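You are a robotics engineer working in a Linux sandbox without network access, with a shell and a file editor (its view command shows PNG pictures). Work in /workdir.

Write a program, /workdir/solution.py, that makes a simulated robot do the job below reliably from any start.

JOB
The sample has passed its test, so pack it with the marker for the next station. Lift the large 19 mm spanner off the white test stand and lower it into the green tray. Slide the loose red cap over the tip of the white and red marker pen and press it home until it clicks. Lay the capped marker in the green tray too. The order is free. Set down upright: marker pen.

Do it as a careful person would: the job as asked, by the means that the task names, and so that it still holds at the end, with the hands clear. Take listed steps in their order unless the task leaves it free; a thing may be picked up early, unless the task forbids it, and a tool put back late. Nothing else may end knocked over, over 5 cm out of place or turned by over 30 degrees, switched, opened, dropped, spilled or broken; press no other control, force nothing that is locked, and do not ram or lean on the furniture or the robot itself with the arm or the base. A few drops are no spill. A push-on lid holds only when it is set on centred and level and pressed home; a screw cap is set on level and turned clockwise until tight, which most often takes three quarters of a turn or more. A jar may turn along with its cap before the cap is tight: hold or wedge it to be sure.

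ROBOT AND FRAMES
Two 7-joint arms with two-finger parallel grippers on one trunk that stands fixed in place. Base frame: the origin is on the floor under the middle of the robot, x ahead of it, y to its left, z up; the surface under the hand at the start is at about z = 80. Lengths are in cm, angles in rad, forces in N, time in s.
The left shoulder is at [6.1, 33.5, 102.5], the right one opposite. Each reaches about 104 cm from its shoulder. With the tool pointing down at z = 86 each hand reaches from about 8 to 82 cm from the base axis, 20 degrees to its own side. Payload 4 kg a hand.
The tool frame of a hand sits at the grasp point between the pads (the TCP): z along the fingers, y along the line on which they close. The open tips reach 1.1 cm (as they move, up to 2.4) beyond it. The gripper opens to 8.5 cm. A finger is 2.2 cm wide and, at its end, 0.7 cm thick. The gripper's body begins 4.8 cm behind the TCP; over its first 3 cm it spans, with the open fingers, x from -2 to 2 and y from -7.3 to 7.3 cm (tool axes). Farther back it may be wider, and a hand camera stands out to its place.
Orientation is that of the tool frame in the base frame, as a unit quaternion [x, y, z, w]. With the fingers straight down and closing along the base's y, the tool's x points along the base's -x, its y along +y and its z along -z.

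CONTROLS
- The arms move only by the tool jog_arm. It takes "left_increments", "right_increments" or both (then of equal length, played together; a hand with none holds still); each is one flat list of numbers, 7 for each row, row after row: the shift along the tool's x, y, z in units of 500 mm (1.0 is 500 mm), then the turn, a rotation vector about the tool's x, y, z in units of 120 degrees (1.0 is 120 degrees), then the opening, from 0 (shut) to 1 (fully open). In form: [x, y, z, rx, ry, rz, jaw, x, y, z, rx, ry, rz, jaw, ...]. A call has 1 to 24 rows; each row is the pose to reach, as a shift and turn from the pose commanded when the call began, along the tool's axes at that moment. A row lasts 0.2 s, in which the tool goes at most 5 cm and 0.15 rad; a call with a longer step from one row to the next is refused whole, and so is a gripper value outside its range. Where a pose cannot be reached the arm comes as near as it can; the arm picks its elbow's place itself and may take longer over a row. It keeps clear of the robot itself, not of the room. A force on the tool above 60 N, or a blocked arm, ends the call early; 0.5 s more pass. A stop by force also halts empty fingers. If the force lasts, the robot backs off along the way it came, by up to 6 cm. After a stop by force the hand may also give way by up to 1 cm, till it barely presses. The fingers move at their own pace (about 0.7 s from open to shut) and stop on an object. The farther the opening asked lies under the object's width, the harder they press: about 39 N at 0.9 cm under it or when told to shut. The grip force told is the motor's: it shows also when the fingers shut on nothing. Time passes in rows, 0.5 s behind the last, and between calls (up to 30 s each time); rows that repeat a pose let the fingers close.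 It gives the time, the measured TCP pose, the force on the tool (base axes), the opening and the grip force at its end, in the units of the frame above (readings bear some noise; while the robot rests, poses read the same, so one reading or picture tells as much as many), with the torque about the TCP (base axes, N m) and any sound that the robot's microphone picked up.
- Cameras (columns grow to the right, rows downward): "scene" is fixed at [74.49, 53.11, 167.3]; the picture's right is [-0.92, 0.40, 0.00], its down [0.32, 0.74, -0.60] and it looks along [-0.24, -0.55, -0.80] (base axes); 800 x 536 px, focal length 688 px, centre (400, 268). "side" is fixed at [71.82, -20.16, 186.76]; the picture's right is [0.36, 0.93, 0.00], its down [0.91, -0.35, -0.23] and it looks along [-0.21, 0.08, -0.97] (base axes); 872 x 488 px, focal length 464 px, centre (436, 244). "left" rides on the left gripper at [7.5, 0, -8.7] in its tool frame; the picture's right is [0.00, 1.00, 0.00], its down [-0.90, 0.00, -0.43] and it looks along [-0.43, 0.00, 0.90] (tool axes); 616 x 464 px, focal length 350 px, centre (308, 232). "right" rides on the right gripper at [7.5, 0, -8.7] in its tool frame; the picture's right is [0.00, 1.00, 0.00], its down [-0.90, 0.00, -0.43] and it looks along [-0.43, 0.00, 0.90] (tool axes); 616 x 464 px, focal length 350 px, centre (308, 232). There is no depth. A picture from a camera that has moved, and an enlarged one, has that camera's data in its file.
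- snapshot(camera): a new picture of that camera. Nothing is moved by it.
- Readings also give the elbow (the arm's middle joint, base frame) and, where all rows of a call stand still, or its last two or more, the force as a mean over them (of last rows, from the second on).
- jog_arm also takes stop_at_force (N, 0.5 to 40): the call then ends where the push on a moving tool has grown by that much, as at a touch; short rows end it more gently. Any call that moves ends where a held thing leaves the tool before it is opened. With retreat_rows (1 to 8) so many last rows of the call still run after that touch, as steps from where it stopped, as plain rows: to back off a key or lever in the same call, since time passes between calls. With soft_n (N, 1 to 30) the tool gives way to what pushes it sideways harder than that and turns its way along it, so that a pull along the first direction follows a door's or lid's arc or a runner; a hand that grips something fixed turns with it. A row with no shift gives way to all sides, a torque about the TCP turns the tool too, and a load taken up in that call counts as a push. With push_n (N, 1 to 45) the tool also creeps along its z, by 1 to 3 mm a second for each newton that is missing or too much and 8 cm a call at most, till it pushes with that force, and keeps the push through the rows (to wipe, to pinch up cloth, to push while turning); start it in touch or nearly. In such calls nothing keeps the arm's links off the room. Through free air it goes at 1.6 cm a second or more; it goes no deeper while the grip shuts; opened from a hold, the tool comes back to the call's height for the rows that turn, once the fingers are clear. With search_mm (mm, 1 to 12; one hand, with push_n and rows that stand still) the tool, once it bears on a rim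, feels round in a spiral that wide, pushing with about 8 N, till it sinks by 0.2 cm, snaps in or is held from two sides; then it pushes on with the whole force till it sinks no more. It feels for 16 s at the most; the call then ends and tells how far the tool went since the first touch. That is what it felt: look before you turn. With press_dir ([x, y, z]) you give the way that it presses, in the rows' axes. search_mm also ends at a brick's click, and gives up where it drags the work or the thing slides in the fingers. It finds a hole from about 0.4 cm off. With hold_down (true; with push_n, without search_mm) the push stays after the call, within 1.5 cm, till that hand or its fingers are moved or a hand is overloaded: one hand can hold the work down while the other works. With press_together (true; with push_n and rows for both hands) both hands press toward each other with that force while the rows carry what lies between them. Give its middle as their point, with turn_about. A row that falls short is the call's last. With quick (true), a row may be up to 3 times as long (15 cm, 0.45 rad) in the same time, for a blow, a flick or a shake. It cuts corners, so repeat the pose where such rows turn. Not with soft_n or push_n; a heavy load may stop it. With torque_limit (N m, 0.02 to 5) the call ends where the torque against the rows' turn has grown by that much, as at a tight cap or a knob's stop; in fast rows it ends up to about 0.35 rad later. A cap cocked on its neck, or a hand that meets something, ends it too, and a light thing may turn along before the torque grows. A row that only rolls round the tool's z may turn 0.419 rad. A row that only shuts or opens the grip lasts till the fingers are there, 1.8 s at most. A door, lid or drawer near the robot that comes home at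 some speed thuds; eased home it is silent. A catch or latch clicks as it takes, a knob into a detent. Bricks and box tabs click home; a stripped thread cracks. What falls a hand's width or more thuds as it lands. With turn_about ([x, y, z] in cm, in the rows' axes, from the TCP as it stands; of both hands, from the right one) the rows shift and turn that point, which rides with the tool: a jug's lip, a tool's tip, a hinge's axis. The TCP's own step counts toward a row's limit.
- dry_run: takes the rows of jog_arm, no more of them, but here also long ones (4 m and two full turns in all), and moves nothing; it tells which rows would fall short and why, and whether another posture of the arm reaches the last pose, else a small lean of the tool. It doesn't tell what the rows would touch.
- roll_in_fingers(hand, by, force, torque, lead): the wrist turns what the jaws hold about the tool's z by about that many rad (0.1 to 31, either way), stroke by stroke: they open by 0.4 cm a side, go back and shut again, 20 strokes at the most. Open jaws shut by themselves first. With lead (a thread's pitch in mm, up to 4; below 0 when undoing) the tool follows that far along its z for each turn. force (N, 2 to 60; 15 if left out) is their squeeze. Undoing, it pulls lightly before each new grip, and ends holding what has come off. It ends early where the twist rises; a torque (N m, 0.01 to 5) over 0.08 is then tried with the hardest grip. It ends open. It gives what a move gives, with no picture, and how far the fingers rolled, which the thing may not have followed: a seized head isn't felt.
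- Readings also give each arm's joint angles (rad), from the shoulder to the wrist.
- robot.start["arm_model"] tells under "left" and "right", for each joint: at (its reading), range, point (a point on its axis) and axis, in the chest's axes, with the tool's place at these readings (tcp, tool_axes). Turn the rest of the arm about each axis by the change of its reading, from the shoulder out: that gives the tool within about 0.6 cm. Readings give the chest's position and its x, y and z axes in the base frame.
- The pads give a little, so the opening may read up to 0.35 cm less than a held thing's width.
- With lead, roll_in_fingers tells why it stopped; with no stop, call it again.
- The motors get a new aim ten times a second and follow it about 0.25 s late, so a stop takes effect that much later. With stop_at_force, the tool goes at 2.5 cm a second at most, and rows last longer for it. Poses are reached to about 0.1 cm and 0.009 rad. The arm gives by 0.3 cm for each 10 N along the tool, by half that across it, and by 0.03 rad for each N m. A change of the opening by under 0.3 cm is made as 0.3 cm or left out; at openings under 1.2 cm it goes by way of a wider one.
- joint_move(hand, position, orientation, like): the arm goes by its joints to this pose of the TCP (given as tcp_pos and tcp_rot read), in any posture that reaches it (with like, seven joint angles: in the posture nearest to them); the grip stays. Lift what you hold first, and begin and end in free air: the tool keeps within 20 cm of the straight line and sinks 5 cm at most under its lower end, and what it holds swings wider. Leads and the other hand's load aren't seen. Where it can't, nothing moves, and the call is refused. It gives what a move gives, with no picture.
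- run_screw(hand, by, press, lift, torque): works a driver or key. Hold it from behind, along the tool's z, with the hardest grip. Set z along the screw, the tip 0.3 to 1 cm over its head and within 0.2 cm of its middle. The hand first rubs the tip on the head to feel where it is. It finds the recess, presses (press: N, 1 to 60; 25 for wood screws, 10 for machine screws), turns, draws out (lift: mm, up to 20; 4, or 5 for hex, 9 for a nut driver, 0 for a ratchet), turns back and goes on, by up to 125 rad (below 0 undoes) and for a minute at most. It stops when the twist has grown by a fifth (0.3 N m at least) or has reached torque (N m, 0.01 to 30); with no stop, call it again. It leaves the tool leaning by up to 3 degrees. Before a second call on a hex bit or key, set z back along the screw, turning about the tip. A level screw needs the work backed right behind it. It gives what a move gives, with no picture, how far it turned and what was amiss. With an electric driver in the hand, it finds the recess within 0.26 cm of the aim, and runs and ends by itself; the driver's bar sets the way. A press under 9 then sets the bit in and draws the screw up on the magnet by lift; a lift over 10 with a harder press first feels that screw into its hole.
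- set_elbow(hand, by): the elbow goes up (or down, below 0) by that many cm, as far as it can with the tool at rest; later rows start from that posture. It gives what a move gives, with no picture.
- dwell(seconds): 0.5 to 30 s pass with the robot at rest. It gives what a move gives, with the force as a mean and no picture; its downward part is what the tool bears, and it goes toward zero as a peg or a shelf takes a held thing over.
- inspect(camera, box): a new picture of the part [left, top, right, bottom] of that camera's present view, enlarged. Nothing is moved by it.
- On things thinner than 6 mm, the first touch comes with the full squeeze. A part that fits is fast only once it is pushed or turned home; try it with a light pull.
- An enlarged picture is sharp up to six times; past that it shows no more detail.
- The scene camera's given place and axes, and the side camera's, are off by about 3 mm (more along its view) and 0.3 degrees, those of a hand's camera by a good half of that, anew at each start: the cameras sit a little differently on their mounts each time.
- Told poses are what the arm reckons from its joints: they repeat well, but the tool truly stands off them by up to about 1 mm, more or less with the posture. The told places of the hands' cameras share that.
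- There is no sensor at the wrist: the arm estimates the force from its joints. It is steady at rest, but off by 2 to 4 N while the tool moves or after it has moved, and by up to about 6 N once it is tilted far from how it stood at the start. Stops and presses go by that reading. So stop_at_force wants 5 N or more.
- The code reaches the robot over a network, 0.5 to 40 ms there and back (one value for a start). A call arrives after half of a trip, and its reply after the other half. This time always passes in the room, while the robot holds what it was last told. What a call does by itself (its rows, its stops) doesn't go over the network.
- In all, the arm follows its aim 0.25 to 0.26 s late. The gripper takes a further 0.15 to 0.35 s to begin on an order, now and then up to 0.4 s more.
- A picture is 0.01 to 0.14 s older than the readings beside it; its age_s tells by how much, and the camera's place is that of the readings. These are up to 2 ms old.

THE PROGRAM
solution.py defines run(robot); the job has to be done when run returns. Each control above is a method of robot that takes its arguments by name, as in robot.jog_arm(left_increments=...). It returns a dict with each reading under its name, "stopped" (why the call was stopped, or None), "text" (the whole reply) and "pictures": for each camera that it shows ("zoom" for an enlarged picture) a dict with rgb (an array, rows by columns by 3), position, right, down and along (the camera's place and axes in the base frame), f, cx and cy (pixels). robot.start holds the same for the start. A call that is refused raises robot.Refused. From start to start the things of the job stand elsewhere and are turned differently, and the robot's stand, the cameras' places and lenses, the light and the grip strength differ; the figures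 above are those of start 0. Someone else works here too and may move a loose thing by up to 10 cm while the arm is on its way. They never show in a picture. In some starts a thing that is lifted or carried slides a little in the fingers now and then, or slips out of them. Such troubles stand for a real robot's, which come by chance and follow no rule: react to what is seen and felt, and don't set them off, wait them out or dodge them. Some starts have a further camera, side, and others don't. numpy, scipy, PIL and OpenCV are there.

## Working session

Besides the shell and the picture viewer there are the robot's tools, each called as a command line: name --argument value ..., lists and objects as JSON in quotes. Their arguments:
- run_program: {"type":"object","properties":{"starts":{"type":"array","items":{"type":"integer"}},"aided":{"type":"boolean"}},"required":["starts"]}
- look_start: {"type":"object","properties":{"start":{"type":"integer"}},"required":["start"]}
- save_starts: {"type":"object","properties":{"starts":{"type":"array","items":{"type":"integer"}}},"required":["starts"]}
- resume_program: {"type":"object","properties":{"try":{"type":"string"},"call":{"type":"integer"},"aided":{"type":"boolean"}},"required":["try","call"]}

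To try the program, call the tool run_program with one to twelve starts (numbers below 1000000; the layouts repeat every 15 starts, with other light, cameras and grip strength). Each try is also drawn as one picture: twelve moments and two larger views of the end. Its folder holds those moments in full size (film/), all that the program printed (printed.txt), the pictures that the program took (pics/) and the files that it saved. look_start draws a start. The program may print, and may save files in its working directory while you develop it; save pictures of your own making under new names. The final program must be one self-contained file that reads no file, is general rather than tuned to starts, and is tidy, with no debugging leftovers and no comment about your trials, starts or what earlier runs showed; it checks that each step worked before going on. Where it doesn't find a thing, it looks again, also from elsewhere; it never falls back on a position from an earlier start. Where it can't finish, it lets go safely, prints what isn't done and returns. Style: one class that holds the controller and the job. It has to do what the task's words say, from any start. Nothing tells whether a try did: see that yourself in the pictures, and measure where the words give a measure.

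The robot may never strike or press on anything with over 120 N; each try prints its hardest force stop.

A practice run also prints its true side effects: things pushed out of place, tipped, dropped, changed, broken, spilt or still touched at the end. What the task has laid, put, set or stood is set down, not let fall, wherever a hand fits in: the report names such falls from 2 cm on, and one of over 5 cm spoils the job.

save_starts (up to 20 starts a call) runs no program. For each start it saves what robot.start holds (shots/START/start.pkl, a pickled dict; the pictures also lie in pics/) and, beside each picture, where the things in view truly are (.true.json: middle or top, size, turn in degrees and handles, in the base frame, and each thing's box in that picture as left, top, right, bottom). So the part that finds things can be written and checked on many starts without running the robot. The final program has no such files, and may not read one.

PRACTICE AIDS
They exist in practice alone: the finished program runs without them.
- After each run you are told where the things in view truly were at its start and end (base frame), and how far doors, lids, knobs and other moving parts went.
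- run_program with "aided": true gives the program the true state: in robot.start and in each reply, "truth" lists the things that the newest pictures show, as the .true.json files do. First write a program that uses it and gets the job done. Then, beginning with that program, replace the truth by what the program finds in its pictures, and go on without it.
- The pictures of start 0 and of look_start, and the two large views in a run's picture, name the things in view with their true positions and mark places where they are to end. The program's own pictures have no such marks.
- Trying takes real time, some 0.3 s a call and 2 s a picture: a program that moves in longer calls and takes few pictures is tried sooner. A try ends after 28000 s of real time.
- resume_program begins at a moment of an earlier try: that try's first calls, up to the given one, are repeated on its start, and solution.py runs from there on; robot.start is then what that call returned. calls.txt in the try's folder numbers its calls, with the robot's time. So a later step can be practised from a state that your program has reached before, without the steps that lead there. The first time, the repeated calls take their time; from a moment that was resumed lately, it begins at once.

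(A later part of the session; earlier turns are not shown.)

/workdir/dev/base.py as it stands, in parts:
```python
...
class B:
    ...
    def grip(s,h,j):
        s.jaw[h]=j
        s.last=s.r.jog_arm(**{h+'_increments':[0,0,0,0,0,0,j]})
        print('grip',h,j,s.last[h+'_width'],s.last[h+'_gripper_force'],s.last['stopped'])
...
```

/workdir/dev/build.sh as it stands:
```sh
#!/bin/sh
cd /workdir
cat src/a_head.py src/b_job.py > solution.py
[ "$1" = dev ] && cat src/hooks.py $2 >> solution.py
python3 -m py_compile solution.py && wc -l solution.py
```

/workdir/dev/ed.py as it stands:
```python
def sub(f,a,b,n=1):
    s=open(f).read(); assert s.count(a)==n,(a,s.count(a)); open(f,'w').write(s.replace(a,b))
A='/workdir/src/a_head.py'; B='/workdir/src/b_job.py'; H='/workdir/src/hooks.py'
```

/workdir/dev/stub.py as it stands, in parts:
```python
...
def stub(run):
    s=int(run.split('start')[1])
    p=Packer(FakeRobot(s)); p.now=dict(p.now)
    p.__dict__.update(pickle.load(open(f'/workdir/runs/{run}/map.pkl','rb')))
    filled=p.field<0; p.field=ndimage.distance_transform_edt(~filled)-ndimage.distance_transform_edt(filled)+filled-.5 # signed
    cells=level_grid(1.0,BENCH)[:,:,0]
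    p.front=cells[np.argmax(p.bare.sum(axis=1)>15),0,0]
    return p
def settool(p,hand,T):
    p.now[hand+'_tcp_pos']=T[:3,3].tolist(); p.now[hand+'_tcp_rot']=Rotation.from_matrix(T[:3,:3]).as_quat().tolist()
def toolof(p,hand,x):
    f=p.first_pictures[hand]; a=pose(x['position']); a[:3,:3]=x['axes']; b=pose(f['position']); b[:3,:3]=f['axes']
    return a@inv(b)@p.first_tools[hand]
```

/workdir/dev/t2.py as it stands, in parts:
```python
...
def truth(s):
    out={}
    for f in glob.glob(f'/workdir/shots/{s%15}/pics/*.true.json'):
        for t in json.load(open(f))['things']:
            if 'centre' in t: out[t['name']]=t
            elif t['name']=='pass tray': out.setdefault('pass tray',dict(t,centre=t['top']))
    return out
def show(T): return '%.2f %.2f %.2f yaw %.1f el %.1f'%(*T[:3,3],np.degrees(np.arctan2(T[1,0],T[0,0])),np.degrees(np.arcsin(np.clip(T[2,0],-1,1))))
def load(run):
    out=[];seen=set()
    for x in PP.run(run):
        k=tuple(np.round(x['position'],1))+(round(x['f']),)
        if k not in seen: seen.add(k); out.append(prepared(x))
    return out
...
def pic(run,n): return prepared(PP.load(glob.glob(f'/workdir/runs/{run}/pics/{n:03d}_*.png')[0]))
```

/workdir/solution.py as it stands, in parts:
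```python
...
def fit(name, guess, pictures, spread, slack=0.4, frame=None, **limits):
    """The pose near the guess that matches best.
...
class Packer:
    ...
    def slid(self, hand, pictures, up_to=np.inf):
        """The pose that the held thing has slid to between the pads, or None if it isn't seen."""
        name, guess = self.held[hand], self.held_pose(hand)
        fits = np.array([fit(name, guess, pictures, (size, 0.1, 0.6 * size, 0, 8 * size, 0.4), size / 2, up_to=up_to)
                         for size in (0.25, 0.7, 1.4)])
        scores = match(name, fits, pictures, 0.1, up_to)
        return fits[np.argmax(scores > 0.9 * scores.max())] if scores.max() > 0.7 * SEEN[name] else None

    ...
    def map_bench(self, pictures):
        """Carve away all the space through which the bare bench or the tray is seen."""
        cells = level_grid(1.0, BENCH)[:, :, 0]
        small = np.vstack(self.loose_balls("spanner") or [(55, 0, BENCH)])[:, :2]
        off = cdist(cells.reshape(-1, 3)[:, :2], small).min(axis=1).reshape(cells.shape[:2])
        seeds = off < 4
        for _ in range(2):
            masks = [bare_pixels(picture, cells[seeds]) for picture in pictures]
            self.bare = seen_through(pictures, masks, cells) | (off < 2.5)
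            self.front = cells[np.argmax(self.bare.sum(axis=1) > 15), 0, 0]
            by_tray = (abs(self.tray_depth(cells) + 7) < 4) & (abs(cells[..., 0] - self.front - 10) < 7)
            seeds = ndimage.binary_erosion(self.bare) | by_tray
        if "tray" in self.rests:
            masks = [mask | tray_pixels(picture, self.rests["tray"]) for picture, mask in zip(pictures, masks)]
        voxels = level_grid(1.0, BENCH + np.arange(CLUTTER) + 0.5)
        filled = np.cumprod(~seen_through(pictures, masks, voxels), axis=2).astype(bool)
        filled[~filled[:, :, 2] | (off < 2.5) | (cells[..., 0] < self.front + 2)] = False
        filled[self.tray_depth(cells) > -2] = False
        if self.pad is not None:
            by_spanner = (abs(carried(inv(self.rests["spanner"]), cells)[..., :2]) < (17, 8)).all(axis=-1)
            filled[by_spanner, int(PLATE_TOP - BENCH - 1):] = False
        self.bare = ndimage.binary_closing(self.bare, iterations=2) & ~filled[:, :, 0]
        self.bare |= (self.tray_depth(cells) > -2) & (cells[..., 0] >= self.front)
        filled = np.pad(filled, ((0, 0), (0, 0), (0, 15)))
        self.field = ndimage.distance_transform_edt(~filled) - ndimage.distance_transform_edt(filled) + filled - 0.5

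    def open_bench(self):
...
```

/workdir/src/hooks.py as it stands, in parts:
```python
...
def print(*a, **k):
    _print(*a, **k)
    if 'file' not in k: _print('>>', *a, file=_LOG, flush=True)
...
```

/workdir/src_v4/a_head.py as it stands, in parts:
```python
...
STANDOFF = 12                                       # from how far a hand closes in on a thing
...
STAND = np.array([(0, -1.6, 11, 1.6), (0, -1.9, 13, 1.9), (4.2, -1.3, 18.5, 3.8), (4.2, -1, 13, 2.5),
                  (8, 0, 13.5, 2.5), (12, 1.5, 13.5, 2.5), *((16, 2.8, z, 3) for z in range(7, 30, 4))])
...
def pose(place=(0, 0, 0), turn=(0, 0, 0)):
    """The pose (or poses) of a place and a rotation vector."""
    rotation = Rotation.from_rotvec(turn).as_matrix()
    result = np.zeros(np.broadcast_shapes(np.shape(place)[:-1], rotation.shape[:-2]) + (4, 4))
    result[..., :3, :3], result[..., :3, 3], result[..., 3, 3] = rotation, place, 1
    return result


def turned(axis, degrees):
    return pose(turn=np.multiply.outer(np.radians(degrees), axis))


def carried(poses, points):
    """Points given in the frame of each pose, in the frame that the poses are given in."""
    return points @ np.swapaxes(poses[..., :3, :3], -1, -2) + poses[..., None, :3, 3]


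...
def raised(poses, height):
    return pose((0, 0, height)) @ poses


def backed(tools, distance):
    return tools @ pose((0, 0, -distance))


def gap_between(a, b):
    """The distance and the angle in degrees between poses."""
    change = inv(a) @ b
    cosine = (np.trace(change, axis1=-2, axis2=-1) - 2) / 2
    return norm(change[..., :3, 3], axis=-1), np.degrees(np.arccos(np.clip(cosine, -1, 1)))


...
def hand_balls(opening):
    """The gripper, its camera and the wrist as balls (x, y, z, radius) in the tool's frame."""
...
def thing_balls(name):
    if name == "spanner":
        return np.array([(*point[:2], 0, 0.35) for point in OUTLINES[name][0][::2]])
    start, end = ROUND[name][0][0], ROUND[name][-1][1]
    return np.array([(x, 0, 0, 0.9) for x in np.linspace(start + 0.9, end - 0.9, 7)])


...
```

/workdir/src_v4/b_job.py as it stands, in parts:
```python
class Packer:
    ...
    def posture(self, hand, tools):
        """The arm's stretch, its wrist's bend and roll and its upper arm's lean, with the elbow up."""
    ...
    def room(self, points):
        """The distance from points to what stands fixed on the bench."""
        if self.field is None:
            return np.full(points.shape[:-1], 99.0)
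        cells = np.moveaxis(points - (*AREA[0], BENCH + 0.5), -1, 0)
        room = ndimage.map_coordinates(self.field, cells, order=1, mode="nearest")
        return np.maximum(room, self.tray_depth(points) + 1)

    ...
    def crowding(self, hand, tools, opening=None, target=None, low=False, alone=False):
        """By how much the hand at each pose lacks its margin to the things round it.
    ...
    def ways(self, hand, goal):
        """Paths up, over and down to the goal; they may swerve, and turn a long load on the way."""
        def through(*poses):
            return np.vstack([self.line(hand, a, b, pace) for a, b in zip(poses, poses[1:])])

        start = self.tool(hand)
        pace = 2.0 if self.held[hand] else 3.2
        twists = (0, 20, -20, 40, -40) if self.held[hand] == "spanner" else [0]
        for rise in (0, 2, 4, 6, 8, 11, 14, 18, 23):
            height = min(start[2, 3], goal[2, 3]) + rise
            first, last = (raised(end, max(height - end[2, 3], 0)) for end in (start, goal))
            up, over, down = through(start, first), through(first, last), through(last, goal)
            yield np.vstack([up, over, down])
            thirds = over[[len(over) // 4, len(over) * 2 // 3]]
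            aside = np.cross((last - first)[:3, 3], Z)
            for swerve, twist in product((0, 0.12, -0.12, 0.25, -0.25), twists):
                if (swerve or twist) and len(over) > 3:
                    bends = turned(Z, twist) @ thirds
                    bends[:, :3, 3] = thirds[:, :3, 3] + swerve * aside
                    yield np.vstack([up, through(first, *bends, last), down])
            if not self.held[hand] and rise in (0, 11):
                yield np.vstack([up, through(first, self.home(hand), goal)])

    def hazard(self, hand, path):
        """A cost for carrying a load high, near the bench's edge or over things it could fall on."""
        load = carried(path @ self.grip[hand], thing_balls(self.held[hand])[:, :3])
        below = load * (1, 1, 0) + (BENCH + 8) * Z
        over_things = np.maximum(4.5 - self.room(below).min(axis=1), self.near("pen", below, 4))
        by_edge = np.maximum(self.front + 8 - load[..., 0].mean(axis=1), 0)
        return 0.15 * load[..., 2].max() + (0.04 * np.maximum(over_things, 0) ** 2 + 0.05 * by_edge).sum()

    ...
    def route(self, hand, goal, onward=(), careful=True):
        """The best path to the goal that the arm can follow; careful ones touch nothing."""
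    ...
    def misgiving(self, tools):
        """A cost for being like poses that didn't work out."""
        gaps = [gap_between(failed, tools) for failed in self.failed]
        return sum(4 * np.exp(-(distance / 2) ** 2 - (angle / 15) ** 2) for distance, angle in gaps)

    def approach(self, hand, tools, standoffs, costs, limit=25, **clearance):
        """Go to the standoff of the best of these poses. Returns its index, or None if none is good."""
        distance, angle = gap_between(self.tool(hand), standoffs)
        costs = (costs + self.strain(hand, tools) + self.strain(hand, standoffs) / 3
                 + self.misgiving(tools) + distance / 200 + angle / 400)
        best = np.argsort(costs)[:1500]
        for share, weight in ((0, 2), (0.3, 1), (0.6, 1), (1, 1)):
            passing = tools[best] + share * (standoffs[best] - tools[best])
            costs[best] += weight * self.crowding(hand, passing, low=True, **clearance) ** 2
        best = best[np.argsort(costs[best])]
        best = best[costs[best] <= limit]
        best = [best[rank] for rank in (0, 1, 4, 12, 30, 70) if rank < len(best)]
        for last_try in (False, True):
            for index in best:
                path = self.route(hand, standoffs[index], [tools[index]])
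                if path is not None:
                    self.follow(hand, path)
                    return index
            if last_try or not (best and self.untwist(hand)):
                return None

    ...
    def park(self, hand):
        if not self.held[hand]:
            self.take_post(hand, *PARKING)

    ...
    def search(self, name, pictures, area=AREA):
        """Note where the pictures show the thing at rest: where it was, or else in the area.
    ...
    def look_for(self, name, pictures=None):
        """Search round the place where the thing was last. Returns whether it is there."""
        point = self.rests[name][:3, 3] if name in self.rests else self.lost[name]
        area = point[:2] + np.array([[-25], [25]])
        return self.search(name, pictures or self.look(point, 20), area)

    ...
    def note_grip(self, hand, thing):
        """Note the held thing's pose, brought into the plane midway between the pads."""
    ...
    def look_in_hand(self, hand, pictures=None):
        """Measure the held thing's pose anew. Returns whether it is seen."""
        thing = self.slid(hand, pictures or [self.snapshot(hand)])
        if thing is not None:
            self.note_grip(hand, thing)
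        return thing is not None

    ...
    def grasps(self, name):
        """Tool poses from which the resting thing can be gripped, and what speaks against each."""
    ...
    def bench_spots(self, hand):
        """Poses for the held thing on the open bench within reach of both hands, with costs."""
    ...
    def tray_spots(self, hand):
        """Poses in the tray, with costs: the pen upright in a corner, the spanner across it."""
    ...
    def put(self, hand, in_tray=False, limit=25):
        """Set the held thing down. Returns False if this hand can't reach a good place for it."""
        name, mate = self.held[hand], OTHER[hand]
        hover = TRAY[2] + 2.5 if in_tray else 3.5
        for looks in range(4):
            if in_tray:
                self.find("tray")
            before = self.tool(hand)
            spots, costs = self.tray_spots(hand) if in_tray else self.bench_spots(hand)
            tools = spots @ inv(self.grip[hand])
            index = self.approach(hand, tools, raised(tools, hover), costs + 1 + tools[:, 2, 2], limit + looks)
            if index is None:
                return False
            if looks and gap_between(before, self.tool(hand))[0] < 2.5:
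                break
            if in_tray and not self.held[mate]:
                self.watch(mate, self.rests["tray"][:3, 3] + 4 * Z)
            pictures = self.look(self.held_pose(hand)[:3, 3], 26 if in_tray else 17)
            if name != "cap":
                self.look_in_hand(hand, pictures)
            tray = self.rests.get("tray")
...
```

View /workdir/dev/m.png

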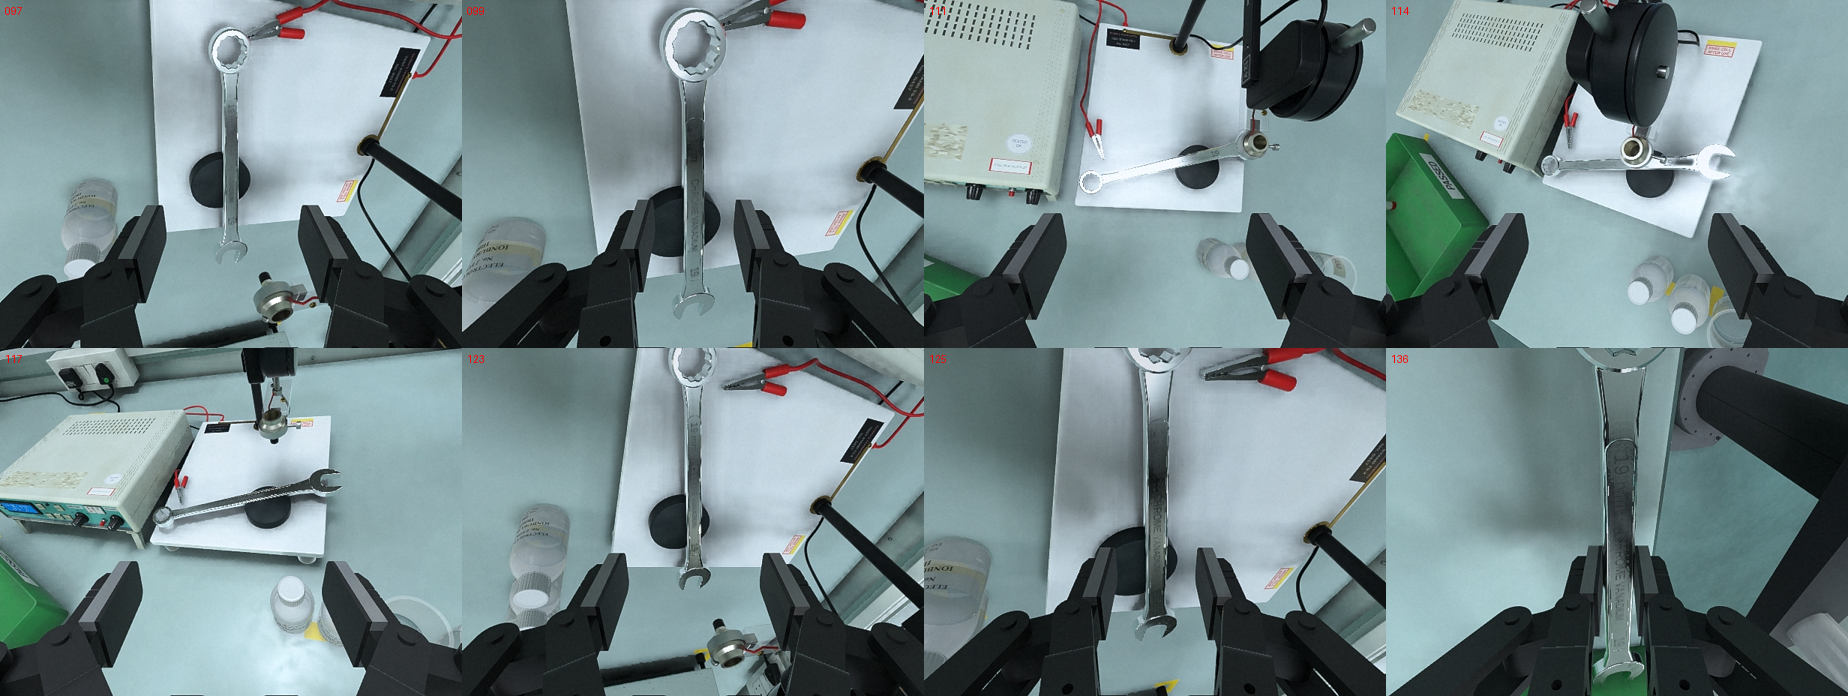

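```bash
cd /workdir; python3 - <<E
from PIL import Image, ImageDraw
import json, numpy as np
ns=['016','037','088','097','111','114','117','123','166','169','173','187','190','194']
m=Image.new('RGB',(220*7,440))
for i,n in enumerate(ns):
    c=json.load(open(f'runs/023_start111/pics/{n}_right.json'))
    A=np.array([c['right'],c['down'],c['along']])
    def pr(p):
        l=A@(np.array(p)-c['position']); return l[:2]/l[2]*c['f']+(c['cx'],c['cy'])
    u=pr((70.2,-33,89.7)); im=Image.open(f'runs/023_start111/pics/{n}_right.png').convert('RGB')
    x0,y0=int(u[0])-27,int(u[1])-27
    im=im.crop((x0,y0,x0+55,y0+55)).resize((220,220),Image.BICUBIC); d=ImageDraw.Draw(im)
    for ctr,col in (((70.2,-33),'red'),((69.9,-33.1),'blue')):
        for a in np.arange(0,6.28,0.4):
            q=(pr((ctr[0]+1.2*np.cos(a),ctr[1]+1.2*np.sin(a),89.7))-(x0,y0))*4
            d.ellipse((q[0]-1,q[1]-1,q[0]+1,q[1]+1),fill=col)
    d.text((3,3),n,fill='yellow'); m.paste(im,((i%7)*220,(i//7)*220))
m.save('dev/m.png')
E
```

```text
(no output)
```

View /workdir/dev/m.png

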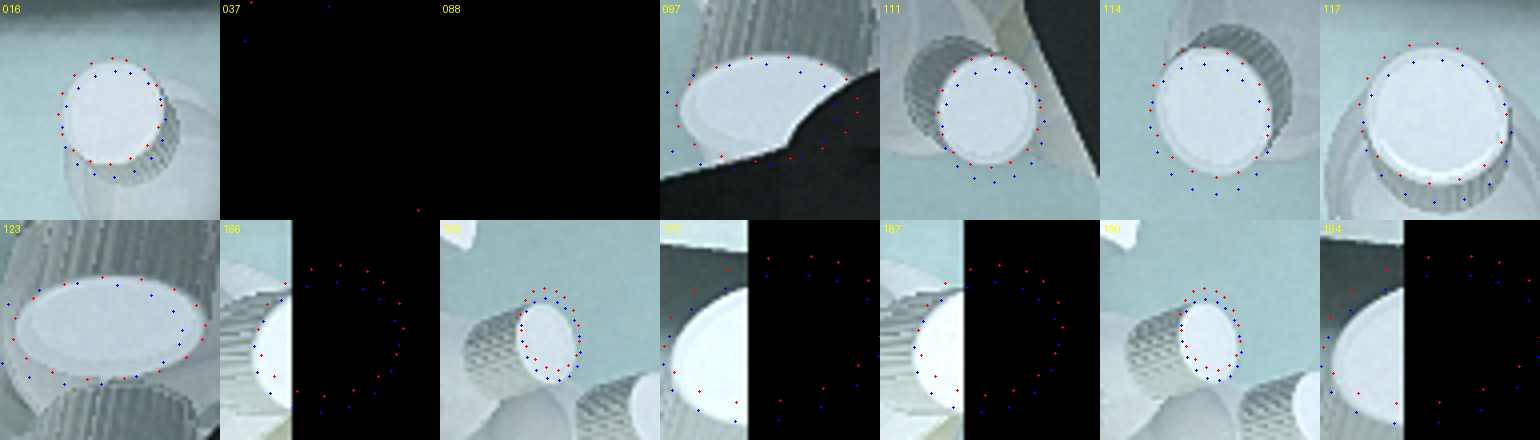

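```bash
cd /workdir/dev; cat stub.py; sed -n 1,40p t7.py; sed -n 1,30p t2.py | cut -c1-170
```

```text
import sys,pickle,json,glob,time
sys.path.insert(0,'/workdir/dev')
from t2 import *
exec(open('/workdir/src/b_job.py').read())
class FakeRobot:
    class Refused(Exception): pass
    def __init__(s,start): s.start=pickle.load(open(f'/workdir/shots/{start%15}/start.pkl','rb'))
    def dry_run(s,**k): return {'text':''}
def stub(run):
    s=int(run.split('start')[1])
    p=Packer(FakeRobot(s)); p.now=dict(p.now)
    p.__dict__.update(pickle.load(open(f'/workdir/runs/{run}/map.pkl','rb')))
    filled=p.field<0; p.field=ndimage.distance_transform_edt(~filled)-ndimage.distance_transform_edt(filled)+filled-.5 # signed
    cells=level_grid(1.0,BENCH)[:,:,0]
    p.front=cells[np.argmax(p.bare.sum(axis=1)>15),0,0]
    return p
def settool(p,hand,T):
    p.now[hand+'_tcp_pos']=T[:3,3].tolist(); p.now[hand+'_tcp_rot']=Rotation.from_matrix(T[:3,:3]).as_quat().tolist()
def toolof(p,hand,x):
    f=p.first_pictures[hand]; a=pose(x['position']); a[:3,:3]=x['axes']; b=pose(f['position']); b[:3,:3]=f['axes']
    return a@inv(b)@p.first_tools[hand]
from stub import *
import re
def test(run,name,nums,near,drop=()):
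    p=stub(run); pcs=[pic(run,n) for n in nums]
    for k in (name,*drop): p.rests.pop(k,None)
    p.lost[name]=np.array([*near,82.]); t=time.time()
    area=np.array(near)+np.array([[-25],[25]])
    C=p.candidates(name,pcs,area); F=[p.refined(name,g,pcs) for g in C]
    F.sort(key=lambda f:-f[1]*(1.3-p.covered(carried(f[0],OUTLINES[name][0])).mean())); print(run,name,nums,'%.1fs'%(time.time()-t)); [print('    %.2f'%s,show(f)) for i,(f,s) in enumerate(F) if i==0 or all(gap_between(f,g)[0]>.5 for g,_ in F[:i]) and s>.12]
if __name__=='__main__':
  for n in ([57,58],[61,65],[79],[84]): test('018_start15','marker',n,(62,-7))
  for n in ([78],[81],[86],[90]): test('018_start19','pen',n,(59,34))
import sys,time,json,glob; sys.path.insert(0,'/workdir/dev')
exec(open('/workdir/src/a_head.py').read())
import pics as PP
def truth(s):
    out={}
    for f in glob.glob(f'/workdir/shots/{s%15}/pics/*.true.json'):
        for t in json.load(open(f))['things']:
            if 'centre' in t: out[t['name']]=t
            elif t['name']=='pass tray': out.setdefault('pass tray',dict(t,centre=t['top']))
    return out
def show(T): return '%.2f %.2f %.2f yaw %.1f el %.1f'%(*T[:3,3],np.degrees(np.arctan2(T[1,0],T[0,0])),np.degrees(np.arcsin(np.clip(T[2,0],-1,1))))
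def load(run):
    out=[];seen=set()
    for x in PP.run(run):
        k=tuple(np.round(x['position'],1))+(round(x['f']),)
        if k not in seen: seen.add(k); out.append(prepared(x))
    return out
if __name__=='__main__':
  for s in map(int,sys.argv[2:]):
    pcs=load(f'009_start{s}'); tr=truth(s)
    print('start',s,len(pcs))
    for name,key in (('cap','marker cap'),('marker','marker pen'),('tray','pass tray'),('spanner','spanner')):
        if name[0] not in sys.argv[1]: continue
        t0=time.time()
        if name=='cap': G=[pose(b)@turned(Y,-90) for b in patches(pcs,RED,82.2)]; sp=(0,.4,.4,0,0,0); reach=.4
        if name=='marker': G=[pose(b)@turned(Z,a)@pose((5.5,0,0)) for b in patches(pcs,RED,80.9) for a in range(0,360,5)]; sp=(.4,.4,0,0,0,3); reach=.4
        if name=='tray': G=[pose((b[0],b[1],80))@turned(Z,a) for b in patches(pcs,GREEN,83) for a in range(0,180,15)]; sp=(2.5,2.5,0,0,0,8); reach=2
        if name=='spanner': G=[g for h in (80.8,82.5,84.2,85.9) for g in spanner_guesses(pcs,h)]; sp=(.4,.3,.5,0,0,1.5); reach=.3
        G=np.array(G); t1=time.time()
        sc=match(name,G,pcs,reach); t2=time.time()
```

```bash
cd /workdir/dev; cat > t8.py <<'E'
from stub import *
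run='023_start111'
p=stub('024_start111')
p.rests['pen']=pose((59.3,25.1,86.3))@turned(Y,-90); p.rests.pop('cap',None); p.rests.pop('marker',None)
p.rests.pop('spanner'); p.lost['spanner']=np.array([80,-25,82.])
print(p.look_for('spanner',[pic(run,n) for n in (111,114,117)]), show(p.rests['spanner']))
for n in (123,125):
    print(p.search('spanner',[pic(run,n)]), show(p.rests['spanner']))
S=p.rests.pop('spanner')
T=toolof(p,'right',pic(run,125))@pose((0,0,4.5)); print('grasp',show(T),T[:3,2])
settool(p,'right',T); p.held['right']='spanner'; p.opening['right']=0; p.now['right_width']=1.6; p.note_grip('right',S); print('grip',show(p.grip['right']))
settool(p,'left',toolof(p,'left',pic(run,8)))
G=toolof(p,'right',pic(run,136)); print('goal',show(G), 'spanner at goal', show(G@p.grip['right']))
settool(p,'right',raised(T,2.5))
path=p.route('right',G)
sp=carried(path@p.grip['right'],thing_balls('spanner')[:,:3])
hb=hand_balls(1.6); hp=carried(path,hb[:,:3])
def bottle(q):
    r=norm(q[...,:2]-(70.2,-33),axis=-1)
    return np.minimum(np.hypot(np.maximum(r-2.2,0),np.maximum(q[...,2]-87,0)),np.hypot(np.maximum(r-1.2,0),np.maximum(q[...,2]-89.7,0)))
for i in range(0,len(path),2): print(i,show(path[i]@p.grip['right']),'spanner-bottle %.1f hand-bottle %.1f map %.1f crowd %.1f'%(bottle(sp[i]).min(),(bottle(hp[i])-hb[:,3]).min(),p.room(sp[i]).min(),p.crowding('right',path[i:i+1])[0]))
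g=p.grip['right'].copy(); settool(p,'right',G); print(p.look_in_hand('right',[pic(run,136)]),show(p.grip['right']))
print(np.round(p.field[36:45,32,:13],1))
E
python3 t8.py
```

```text
True 82.86 -25.64 85.65 yaw -72.9 el 0.0
True 82.98 -25.91 85.65 yaw -72.9 el 0.0
True 82.96 -25.89 85.65 yaw -73.2 el 0.0
grasp 82.07 -24.36 86.88 yaw 103.0 el -14.4 [ 0.32791463 -0.16823167 -0.92954113]
grip -1.33 0.00 1.69 yaw 180.0 el 14.8
goal 54.30 -14.93 85.33 yaw -94.3 el -14.8 spanner at goal 53.95 -13.20 84.10 yaw 89.8 el 0.6
0 82.92 -25.90 90.11 yaw -72.8 el 0.1 spanner-bottle 11.8 hand-bottle 9.2 map 2.1 crowd 0.0
2 82.31 -25.50 92.04 yaw -77.8 el -1.8 spanner-bottle 11.5 hand-bottle 10.6 map 2.2 crowd 0.0
4 81.10 -24.66 91.93 yaw -87.9 el -5.5 spanner-bottle 8.3 hand-bottle 11.2 map 2.3 crowd 0.0
6 79.88 -23.78 91.84 yaw -98.1 el -9.1 spanner-bottle 5.1 hand-bottle 11.5 map 2.8 crowd 0.0
8 78.67 -22.84 91.75 yaw -108.5 el -12.2 spanner-bottle 2.0 hand-bottle 11.7 map 1.1 crowd 0.7
10 77.47 -21.87 91.68 yaw -119.2 el -14.8 spanner-bottle 1.0 hand-bottle 12.1 map 0.8 crowd 1.0
12 76.29 -20.85 91.62 yaw -130.1 el -16.9 spanner-bottle 1.2 hand-bottle 12.2 map 1.1 crowd 0.7
14 75.15 -19.79 91.58 yaw -141.2 el -18.3 spanner-bottle 3.5 hand-bottle 12.3 map 3.3 crowd 0.0
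16 73.74 -18.85 91.55 yaw -152.8 el -19.5 spanner-bottle 6.9 hand-bottle 12.4 map 4.9 crowd 0.0
18 72.07 -18.03 91.53 yaw -164.7 el -20.2 spanner-bottle 10.4 hand-bottle 12.4 map 5.5 crowd 0.0
20 70.45 -17.19 91.53 yaw -176.7 el -19.7 spanner-bottle 13.4 hand-bottle 12.3 map 6.0 crowd 0.0
22 68.88 -16.35 91.56 yaw 171.5 el -18.3 spanner-bottle 14.5 hand-bottle 12.5 map 6.7 crowd 0.0
24 67.35 -15.52 91.62 yaw 160.0 el -16.0 spanner-bottle 13.9 hand-bottle 13.1 map 7.7 crowd 0.0
26 65.87 -14.71 91.69 yaw 148.8 el -13.1 spanner-bottle 11.8 hand-bottle 14.2 map 7.5 crowd 0.0
28 64.44 -13.93 91.77 yaw 138.0 el -9.9 spanner-bottle 10.0 hand-bottle 14.2 map 6.7 crowd 0.0
30 63.05 -13.18 91.85 yaw 127.3 el -6.7 spanner-bottle 8.8 hand-bottle 13.3 map 7.1 crowd 0.0
32 60.75 -13.13 91.95 yaw 118.0 el -3.0 spanner-bottle 8.5 hand-bottle 12.6 map 7.9 crowd 0.0
34 58.47 -13.11 92.03 yaw 108.5 el -0.4 spanner-bottle 9.8 hand-bottle 12.8 map 9.0 crowd 0.0
36 56.21 -13.13 92.08 yaw 99.1 el 0.8 spanner-bottle 12.4 hand-bottle 14.0 map 11.4 crowd 0.0
38 53.95 -13.20 92.10 yaw 89.8 el 0.6 spanner-bottle 15.5 hand-bottle 15.9 map 14.6 crowd 0.0
40 53.95 -13.20 88.90 yaw 89.8 el 0.6 spanner-bottle 14.8 hand-bottle 14.2 map 14.0 crowd 0.0
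42 53.95 -13.20 85.70 yaw 89.8 el 0.6 spanner-bottle 14.7 hand-bottle 12.2 map 13.6 crowd 0.0
True -1.13 0.00 1.79 yaw 180.0 el 13.2
[[ 0.5  0.5  0.5  0.5  0.9  1.5  1.5  1.5  1.5  1.5  1.5  1.7  2.3]
 [-0.5 -0.5 -0.5 -0.5  0.5  0.5  0.5  0.5  0.5  0.5  0.5  0.9  1.7]
 [-0.9 -0.9 -0.9 -0.9 -0.5 -0.5 -0.5 -0.5 -0.5 -0.5 -0.5  0.5  1.5]
 [-1.7 -1.7 -1.7 -1.7 -1.5 -1.5 -1.5 -1.2 -0.9 -0.9 -0.5  0.5  1.5]
 [-2.3 -2.3 -2.3 -2.3 -1.9 -1.7 -1.5 -1.2 -0.9 -0.9 -0.5  0.5  1.5]
 [-1.5 -1.5 -1.5 -1.5 -1.5 -1.2 -0.9 -0.5 -0.5 -0.5 -0.5  0.5  1.5]
 [-0.5 -0.5 -0.5 -0.5 -0.5 -0.5 -0.5  0.5  0.5  0.5  0.5  0.9  1.7]
 [ 0.5  0.5  0.5  0.5  0.5  0.5  0.5  0.9  1.5  1.5  1.5  1.7  2.3]
 [ 1.5  1.5  1.5  1.5  1.5  1.5  1.5  1.7  2.3  2.5  2.5  2.7  3.1]]
```

```bash
cd /workdir/dev; ls ../runs/*/map.pkl | sed 's/.*runs.//; s/.map.pkl//' | grep '^019\|^02' | tr '\n' ' '; cat > t9.py <<'E'
from stub import *
from multiprocessing import Pool
class Kin(Packer):
    def jog(s,hand,path,**o):
        if s.held[hand]=='spanner': s.trace+=list(path)
        settool(s,hand,path[-1]); q=list(s.now[hand+'_joint angles']); q[6]=float(s.posture(hand,path[-1])[2]); s.now[hand+'_joint angles']=q
        s.now[hand+'_width']=max(s.opening[hand],1.6)
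    def untwist(s,hand): return False
def case(a):
    run,k=a; s=int(run.split('start')[1]); p=stub(run); p.__class__=Kin; p.trace=[]
    tr=truth(s); c=np.array(tr['spanner']['centre']); sh=c[:2]-(78.2,-27.9)
    rnd=np.random.default_rng(k+s*100)
    S=p.rests['spanner']
    if k: S=pose((*rnd.normal(0,1.3,2),0))@S@turned(Z,rnd.normal(0,9))
    p.rests={'tray':p.rests['tray'],'spanner':S}
    p.rests['pen']=raised(p.rests['tray'],6.3)@pose((9.7,6.2,0))@turned(Y,-90)
    p.park('left'); p.park('right')
    tools,costs=p.grasps('spanner'); p.opening['right']=6.5
    i=p.approach('right',tools,backed(tools,STANDOFF),costs,25,opening=3.0,target='spanner')
    if i is None: return f'{run} {k} no grasp'
    p.opening['right']=0; p.jog('right',[tools[i]]); p.rests.pop('spanner'); p.held['right']='spanner'; p.note_grip('right',S)
    p.jog('right',[raised(tools[i],2.5)]); t0=time.process_time()
    for tray,limit in ((True,6),(False,25)):
        spots,costs=p.tray_spots('right') if tray else p.bench_spots('right'); T=spots@inv(p.grip['right'])
        j=p.approach('right',T,raised(T,8.5 if tray else 3.5),costs+1+T[:,2,2],limit)
        if j is not None: break
    else: return f'{run} {k} no put'
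    path=np.array(p.trace); sp=carried(path@p.grip['right'],thing_balls('spanner')[:,:3])
    def bottle(q):
        out=[]
        for b in ((65.2,-33),(64.7,-38)):
            r=norm(q[...,:2]-sh-b,axis=-1)
            out+=[np.hypot(np.maximum(r-2.2,0),np.maximum(q[...,2]-87,0)),np.hypot(np.maximum(r-1.2,0),np.maximum(q[...,2]-89.7,0))]
        return np.min(out,axis=0)
    st=STAND+(*p.pad,0); head=(cdist(sp.reshape(-1,3),st[:,:3])-st[:,3]).min()
    flat=norm(sp[...,:2]-sh-(65.2,-33),axis=-1).min()
    return f'{run} {k} tray={int(tray)} rows {len(path)} bottle {bottle(sp).min():.1f} flat {flat:.1f} head {head:.1f} crowd {p.crowding("right",path[2:]).max():.1f} top {sp[...,2].max():.0f} turn {gap_between(path[0],path[-1])[1]:.0f} cpu {time.process_time()-t0:.1f}'
if __name__=='__main__':
    runs=sys.argv[1].split(); ks=range(int(sys.argv[2]))
    with Pool(4) as pool:
        for r in pool.imap(case,[(r,k) for r in runs for k in ks]): print(r)
E
nproc; OMP_NUM_THREADS=1 python3 t9.py "024_start111 020_start15 020_start20 020_start27 020_start40 020_start41 020_start42 020_start43 020_start44 019_start31 019_start33 019_start34 019_start37" 3
```

```text
019_start15 019_start31 019_start33 019_start34 019_start35 019_start37 020_start15 020_start20 020_start27 020_start40 020_start41 020_start42 020_start43 020_start44 021_start41 021_start46 021_start50 022_start43 022_start50 022_start52 024_start111 2
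024_start111 0 tray=0 rows 42 bottle 0.6 flat 1.8 head 2.6 crowd 1.2 top 94 turn 172 cpu 2.1
024_start111 1 tray=0 rows 45 bottle 0.8 flat 2.0 head 2.6 crowd 1.1 top 95 turn 165 cpu 2.1
024_start111 2 tray=0 rows 19 bottle 9.3 flat 11.5 head 6.5 crowd 0.0 top 88 turn 36 cpu 7.2
020_start15 0 tray=1 rows 39 bottle 7.9 flat 8.8 head 2.4 crowd 0.0 top 92 turn 58 cpu 1.4
020_start15 1 tray=1 rows 39 bottle 7.9 flat 8.8 head 2.4 crowd 0.1 top 93 turn 60 cpu 1.3
020_start15 2 tray=1 rows 37 bottle 6.2 flat 7.6 head 4.4 crowd 0.0 top 90 turn 40 cpu 1.4
020_start20 0 tray=1 rows 47 bottle 1.5 flat 2.9 head 2.4 crowd 0.9 top 95 turn 140 cpu 1.6
020_start20 1 tray=1 rows 49 bottle 1.3 flat 3.5 head 2.4 crowd 1.0 top 95 turn 124 cpu 1.6
020_start20 2 no put
020_start27 0 tray=0 rows 26 bottle 5.2 flat 7.4 head 6.4 crowd 0.0 top 88 turn 8 cpu 1.8
020_start27 1 tray=0 rows 22 bottle 5.4 flat 7.6 head 6.4 crowd 0.0 top 88 turn 3 cpu 1.8
020_start27 2 tray=0 rows 28 bottle 3.6 flat 4.8 head 4.6 crowd 0.0 top 90 turn 5 cpu 1.9
020_start40 0 tray=0 rows 25 bottle 3.0 flat 5.2 head 6.4 crowd 0.0 top 88 turn 8 cpu 1.9
020_start40 1 tray=0 rows 26 bottle 3.0 flat 5.2 head 6.4 crowd 0.0 top 88 turn 1 cpu 1.9
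020_start40 2 tray=0 rows 25 bottle 2.9 flat 5.1 head 6.4 crowd 0.1 top 88 turn 3 cpu 1.7
020_start41 0 tray=1 rows 32 bottle 7.0 flat 8.6 head 4.4 crowd 0.1 top 90 turn 53 cpu 1.2
020_start41 1 tray=1 rows 33 bottle 8.1 flat 9.0 head 2.5 crowd 0.2 top 93 turn 56 cpu 1.3
020_start41 2 tray=1 rows 33 bottle 6.2 flat 7.6 head 4.4 crowd 0.0 top 90 turn 61 cpu 1.3
020_start42 0 tray=0 rows 26 bottle 7.0 flat 9.2 head 6.4 crowd 0.0 top 88 turn 7 cpu 1.9
020_start42 1 tray=0 rows 25 bottle 6.8 flat 9.0 head 6.4 crowd 0.0 top 88 turn 1 cpu 1.8
020_start42 2 tray=0 rows 29 bottle 5.9 flat 6.7 head 2.6 crowd 0.1 top 92 turn 1 cpu 1.7
020_start43 0 tray=0 rows 27 bottle 7.6 flat 9.8 head 6.4 crowd 0.0 top 88 turn 8 cpu 1.8
020_start43 1 tray=0 rows 27 bottle 7.5 flat 9.7 head 6.4 crowd 0.0 top 88 turn 7 cpu 1.9
020_start43 2 tray=0 rows 25 bottle 7.4 flat 9.0 head 4.6 crowd 1.3 top 90 turn 18 cpu 2.0
020_start44 0 tray=0 rows 25 bottle 5.9 flat 8.1 head 6.4 crowd 0.0 top 88 turn 8 cpu 1.8
020_start44 1 tray=0 rows 25 bottle 6.5 flat 8.7 head 6.4 crowd 0.0 top 88 turn 2 cpu 1.8
020_start44 2 tray=0 rows 25 bottle 5.9 flat 8.1 head 6.5 crowd 0.0 top 88 turn 5 cpu 1.9
019_start31 0 tray=0 rows 25 bottle 3.5 flat 5.7 head 6.4 crowd 0.0 top 88 turn 8 cpu 1.8
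019_start31 1 tray=0 rows 26 bottle 4.3 flat 6.5 head 6.4 crowd 0.0 top 88 turn 15 cpu 1.9
019_start31 2 tray=0 rows 25 bottle 3.1 flat 5.3 head 6.4 crowd 0.0 top 88 turn 3 cpu 1.8
019_start33 0 tray=0 rows 24 bottle 2.8 flat 5.0 head 6.4 crowd 0.0 top 88 turn 8 cpu 1.8
019_start33 1 tray=0 rows 24 bottle 3.1 flat 5.3 head 6.6 crowd 0.0 top 88 turn 6 cpu 1.8
019_start33 2 tray=0 rows 24 bottle 2.7 flat 4.9 head 6.4 crowd 0.0 top 88 turn 5 cpu 1.8
019_start34 0 tray=1 rows 49 bottle 2.6 flat 4.5 head 2.4 crowd 0.3 top 95 turn 140 cpu 1.6
019_start34 1 tray=0 rows 24 bottle 5.0 flat 7.2 head 6.6 crowd 0.0 top 88 turn 19 cpu 1.8
019_start34 2 tray=1 rows 49 bottle 2.5 flat 4.4 head 2.4 crowd 0.0 top 95 turn 136 cpu 1.6
019_start37 0 tray=0 rows 24 bottle 5.5 flat 7.7 head 6.4 crowd 0.0 top 88 turn 6 cpu 1.9
019_start37 1 tray=0 rows 25 bottle 3.9 flat 6.1 head 6.4 crowd 0.0 top 88 turn 4 cpu 1.7
019_start37 2 tray=0 rows 24 bottle 3.8 flat 6.0 head 6.5 crowd 0.0 top 88 turn 5 cpu 1.7
```

```bash
cd /workdir/dev; python3 - <<'E'
from ed import *
sub(B, '''"""Paths up, over and down to the goal; they may swerve, and turn a long load on the way."""''',
       '''"""Paths up, over and down to the goal; they may swerve, and turn and raise a long load on the way."""''')
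sub(B, '''        twists = (0, 20, -20, 40, -40) if self.held[hand] == "spanner" else [0]
''', '''        twists, arches = ((0, 20, -20, 40, -40), (0, 6)) if self.held[hand] == "spanner" else ([0], [0])
''')
sub(B, '''            for swerve, twist in product((0, 0.12, -0.12, 0.25, -0.25), twists):
                if (swerve or twist) and len(over) > 3:
                    bends = turned(Z, twist) @ thirds
                    bends[:, :3, 3] = thirds[:, :3, 3] + swerve * aside
''', '''            for swerve, twist, arch in product((0, 0.12, -0.12, 0.25, -0.25), twists, arches):
                if (swerve or twist or arch) and len(over) > 3:
                    bends = turned(Z, twist) @ thirds
                    bends[:, :3, 3] = thirds[:, :3, 3] + swerve * aside + arch * Z
''')
sub(B, '''                 + self.misgiving(tools) + distance / 200 + angle / 400)''',
       '''                 + self.misgiving(tools) + distance / 200 + angle / (80 if self.held[hand] == "spanner" else 400))''')
E
OMP_NUM_THREADS=1 python3 t9.py "024_start111 020_start15 020_start20 020_start41 019_start34 020_start40" 5
```

```text
024_start111 0 tray=0 rows 24 bottle 5.1 flat 7.3 head 6.4 crowd 0.5 top 88 turn 8 cpu 2.9
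024_start111 1 tray=0 rows 26 bottle 5.8 flat 8.0 head 6.4 crowd 0.2 top 88 turn 15 cpu 3.0
024_start111 2 tray=0 rows 21 bottle 5.7 flat 6.7 head 1.7 crowd 0.2 top 93 turn 24 cpu 2.9
024_start111 3 tray=0 rows 26 bottle 5.9 flat 8.1 head 6.4 crowd 0.4 top 88 turn 13 cpu 3.0
024_start111 4 tray=0 rows 26 bottle 5.7 flat 7.9 head 6.4 crowd 0.9 top 88 turn 6 cpu 3.0
020_start15 0 tray=1 rows 39 bottle 7.9 flat 8.8 head 2.4 crowd 0.0 top 92 turn 58 cpu 2.8
020_start15 1 tray=1 rows 39 bottle 7.9 flat 8.8 head 2.4 crowd 0.1 top 93 turn 60 cpu 2.7
020_start15 2 tray=1 rows 37 bottle 6.2 flat 7.6 head 4.4 crowd 0.0 top 90 turn 40 cpu 2.8
020_start15 3 tray=1 rows 38 bottle 6.1 flat 7.5 head 4.4 crowd 0.2 top 90 turn 69 cpu 2.6
020_start15 4 tray=1 rows 38 bottle 5.8 flat 7.3 head 4.4 crowd 0.0 top 91 turn 69 cpu 2.7
020_start20 0 tray=1 rows 50 bottle 3.2 flat 0.2 head 2.1 crowd 0.0 top 101 turn 140 cpu 3.1
020_start20 1 tray=1 rows 49 bottle 2.6 flat 0.8 head 2.1 crowd 0.5 top 101 turn 124 cpu 3.3
020_start20 2 tray=0 rows 26 bottle 4.3 flat 0.7 head 4.9 crowd 0.3 top 94 turn 55 cpu 2.8
020_start20 3 tray=1 rows 51 bottle 3.2 flat 0.5 head 2.2 crowd 0.0 top 101 turn 135 cpu 3.2
020_start20 4 tray=1 rows 51 bottle 2.6 flat 0.4 head 2.0 crowd 0.6 top 102 turn 135 cpu 3.2
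020_start41 0 tray=1 rows 32 bottle 7.0 flat 8.6 head 4.4 crowd 0.1 top 90 turn 53 cpu 2.4
020_start41 1 tray=1 rows 33 bottle 8.1 flat 9.0 head 2.5 crowd 0.2 top 93 turn 56 cpu 2.5
020_start41 2 tray=1 rows 33 bottle 6.2 flat 7.6 head 4.4 crowd 0.0 top 90 turn 61 cpu 2.6
020_start41 3 tray=1 rows 34 bottle 5.7 flat 6.5 head 2.6 crowd 0.0 top 92 turn 61 cpu 2.7
020_start41 4 tray=1 rows 34 bottle 7.3 flat 8.2 head 2.4 crowd 0.0 top 93 turn 58 cpu 2.5
019_start34 0 tray=0 rows 25 bottle 3.8 flat 6.0 head 6.4 crowd 0.0 top 88 turn 8 cpu 3.3
019_start34 1 tray=0 rows 24 bottle 6.2 flat 8.4 head 6.6 crowd 0.0 top 88 turn 4 cpu 3.3
019_start34 2 tray=0 rows 25 bottle 5.2 flat 7.4 head 6.4 crowd 0.0 top 88 turn 3 cpu 3.3
019_start34 3 tray=0 rows 26 bottle 5.3 flat 0.8 head 2.9 crowd 0.0 top 96 turn 1 cpu 2.9
019_start34 4 tray=0 rows 24 bottle 3.5 flat 5.7 head 6.5 crowd 0.5 top 88 turn 2 cpu 2.9
020_start40 0 tray=0 rows 25 bottle 3.0 flat 5.2 head 6.4 crowd 0.0 top 88 turn 8 cpu 3.0
020_start40 1 tray=0 rows 26 bottle 3.0 flat 5.2 head 6.4 crowd 0.0 top 88 turn 1 cpu 3.0
020_start40 2 tray=0 rows 25 bottle 2.9 flat 5.1 head 6.4 crowd 0.1 top 88 turn 3 cpu 2.9
020_start40 3 tray=0 rows 26 bottle 3.3 flat 5.5 head 6.7 crowd 0.3 top 88 turn 11 cpu 2.6
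020_start40 4 tray=0 rows 26 bottle 3.0 flat 5.2 head 6.4 crowd 0.0 top 88 turn 5 cpu 2.7
```

```bash
cd /workdir/dev; python3 - <<'E'
from ed import *
sub(B, '''angle / (80 if self.held[hand] == "spanner" else 400))''', '''angle / 400)''')
sub(B, '''            tools = spots @ inv(self.grip[hand])
            index =''', '''            tools = spots @ inv(self.grip[hand])
            if name == "spanner":       # turning it takes much room
                costs += (gap_between(before, tools)[1] / 55) ** 2
            index =''')
sub(B, '0.04 * np.maximum(over_things', '0.1 * np.maximum(over_things')
E
sed -i "s/costs+1+T\[:,2,2\],limit/costs+1+T[:,2,2]+(gap_between(p.tool('right'),T)[1]\/55)**2,limit/" t9.py
OMP_NUM_THREADS=1 python3 t9.py "024_start111 020_start15 020_start20 020_start41 019_start34 020_start40 020_start27 020_start42 020_start43 020_start44 019_start31 019_start33 019_start37" 6 > t9.out; awk '{k=$1; n[k]++; if($3=="no"){bad[k]++; next}; if(!(k in b)||$7<b[k])b[k]=$7; if(!(k in f)||$9<f[k])f[k]=$9; if(!(k in h)||$11<h[k])h[k]=$11; if($13>c[k])c[k]=$13; if($17>t[k])t[k]=$17; if($3=="tray=1")tr[k]++} END{for(k in n)print k,"n",n[k],"none",bad[k]+0,"tray",tr[k]+0,"bottle",b[k],"flat",f[k],"head",h[k],"crowd",c[k],"turn",t[k]}' t9.out | sort
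```

```text
019_start31 n 6 none 0 tray 0 bottle 3.1 flat 5.3 head 6.4 crowd  turn 8
019_start33 n 6 none 0 tray 0 bottle 2.7 flat 0.4 head 2.1 crowd  turn 7
019_start34 n 6 none 0 tray 0 bottle 3.5 flat 0.8 head 2.9 crowd 0.5 turn 8
019_start37 n 6 none 0 tray 0 bottle 3.7 flat 5.9 head 6.4 crowd  turn 6
020_start15 n 6 none 0 tray 6 bottle 5.8 flat 7.3 head 2.4 crowd 0.2 turn 69
020_start20 n 6 none 0 tray 0 bottle 1.8 flat 0.7 head 2.6 crowd 0.6 turn 55
020_start27 n 6 none 0 tray 0 bottle 3.6 flat 4.8 head 4.6 crowd 0.5 turn 8
020_start40 n 6 none 0 tray 0 bottle 2.9 flat 5.1 head 6.4 crowd 0.3 turn 11
020_start41 n 6 none 0 tray 6 bottle 5.7 flat 6.5 head 2.4 crowd 0.2 turn 61
020_start42 n 6 none 0 tray 0 bottle 4.4 flat 6.6 head 2.6 crowd 0.3 turn 7
020_start43 n 6 none 0 tray 0 bottle 4.1 flat 0.5 head 3.8 crowd 1.3 turn 18
020_start44 n 6 none 0 tray 0 bottle 4.8 flat 7.0 head 6.4 crowd  turn 7
024_start111 n 6 none 0 tray 0 bottle 4.6 flat 5.9 head 1.6 crowd 0.9 turn 24
```

```bash
cd /workdir/dev; grep 'start20\|start33\|start43' t9.out
```

```text
020_start20 0 tray=0 rows 25 bottle 3.0 flat 5.2 head 6.4 crowd 0.5 top 88 turn 8 cpu 2.9
020_start20 1 tray=0 rows 20 bottle 1.8 flat 4.0 head 6.4 crowd 0.6 top 88 turn 24 cpu 2.9
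020_start20 2 tray=0 rows 26 bottle 4.3 flat 0.7 head 4.9 crowd 0.3 top 94 turn 55 cpu 2.7
020_start20 3 tray=0 rows 25 bottle 2.9 flat 5.1 head 6.4 crowd 0.0 top 88 turn 13 cpu 2.9
020_start20 4 tray=0 rows 25 bottle 3.2 flat 5.4 head 6.4 crowd 0.6 top 88 turn 14 cpu 2.9
020_start20 5 tray=0 rows 30 bottle 3.0 flat 3.4 head 2.6 crowd 0.4 top 92 turn 14 cpu 3.0
020_start43 0 tray=0 rows 27 bottle 7.6 flat 9.8 head 6.4 crowd 0.0 top 88 turn 8 cpu 3.2
020_start43 1 tray=0 rows 27 bottle 7.5 flat 9.7 head 6.4 crowd 0.0 top 88 turn 7 cpu 3.1
020_start43 2 tray=0 rows 25 bottle 7.4 flat 9.0 head 4.6 crowd 1.3 top 90 turn 18 cpu 3.2
020_start43 3 tray=0 rows 27 bottle 5.6 flat 7.8 head 6.5 crowd 0.4 top 88 turn 1 cpu 3.0
020_start43 4 tray=0 rows 27 bottle 7.0 flat 9.2 head 6.4 crowd 0.0 top 88 turn 4 cpu 2.9
020_start43 5 tray=0 rows 32 bottle 4.1 flat 0.5 head 3.8 crowd 1.2 top 96 turn 12 cpu 13.1
019_start33 0 tray=0 rows 25 bottle 4.4 flat 6.6 head 6.4 crowd 0.0 top 88 turn 7 cpu 3.0
019_start33 1 tray=0 rows 24 bottle 3.1 flat 5.3 head 6.6 crowd 0.0 top 88 turn 6 cpu 3.0
019_start33 2 tray=0 rows 24 bottle 2.7 flat 4.9 head 6.4 crowd 0.0 top 88 turn 5 cpu 2.9
019_start33 3 tray=0 rows 25 bottle 5.6 flat 0.4 head 2.1 crowd 0.0 top 96 turn 1 cpu 2.7
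019_start33 4 tray=0 rows 24 bottle 6.2 flat 1.4 head 2.2 crowd 0.0 top 96 turn 4 cpu 2.8
019_start33 5 tray=0 rows 28 bottle 5.2 flat 6.5 head 4.6 crowd 0.0 top 90 turn 7 cpu 2.9
```

```bash
cd /workdir/dev; python3 - <<'E'
from ed import *
sub(B, '''        fits = np.array([fit(name, guess, pictures, (size, 0.1, 0.6 * size, 0, 8 * size, 0.4), size / 2, up_to=up_to)
                         for size in (0.25, 0.7, 1.4)])
''', '''        spreads = [(size, 0.1, 0.6 * size, 0, 8 * size, 0.4) for size in (0.25, 0.7, 1.4)]
        fits = np.array([fit(name, guess, pictures, spread, spread[0] / 2, up_to=up_to) for spread in spreads])
''')
sub(B, '''        self.field = ndimage.distance_transform_edt(~filled) - ndimage.distance_transform_edt(filled) + filled - 0.5
''', '''        outside, inside = ndimage.distance_transform_edt(~filled), ndimage.distance_transform_edt(filled)
        self.field = outside - inside + filled - 0.5
''')
E
cd ..; dev/build.sh; awk 'length>115{print FILENAME": "FNR": "length}' solution.py; cp solution.py dev/final_a.py
```

```text
1424 solution.py
```

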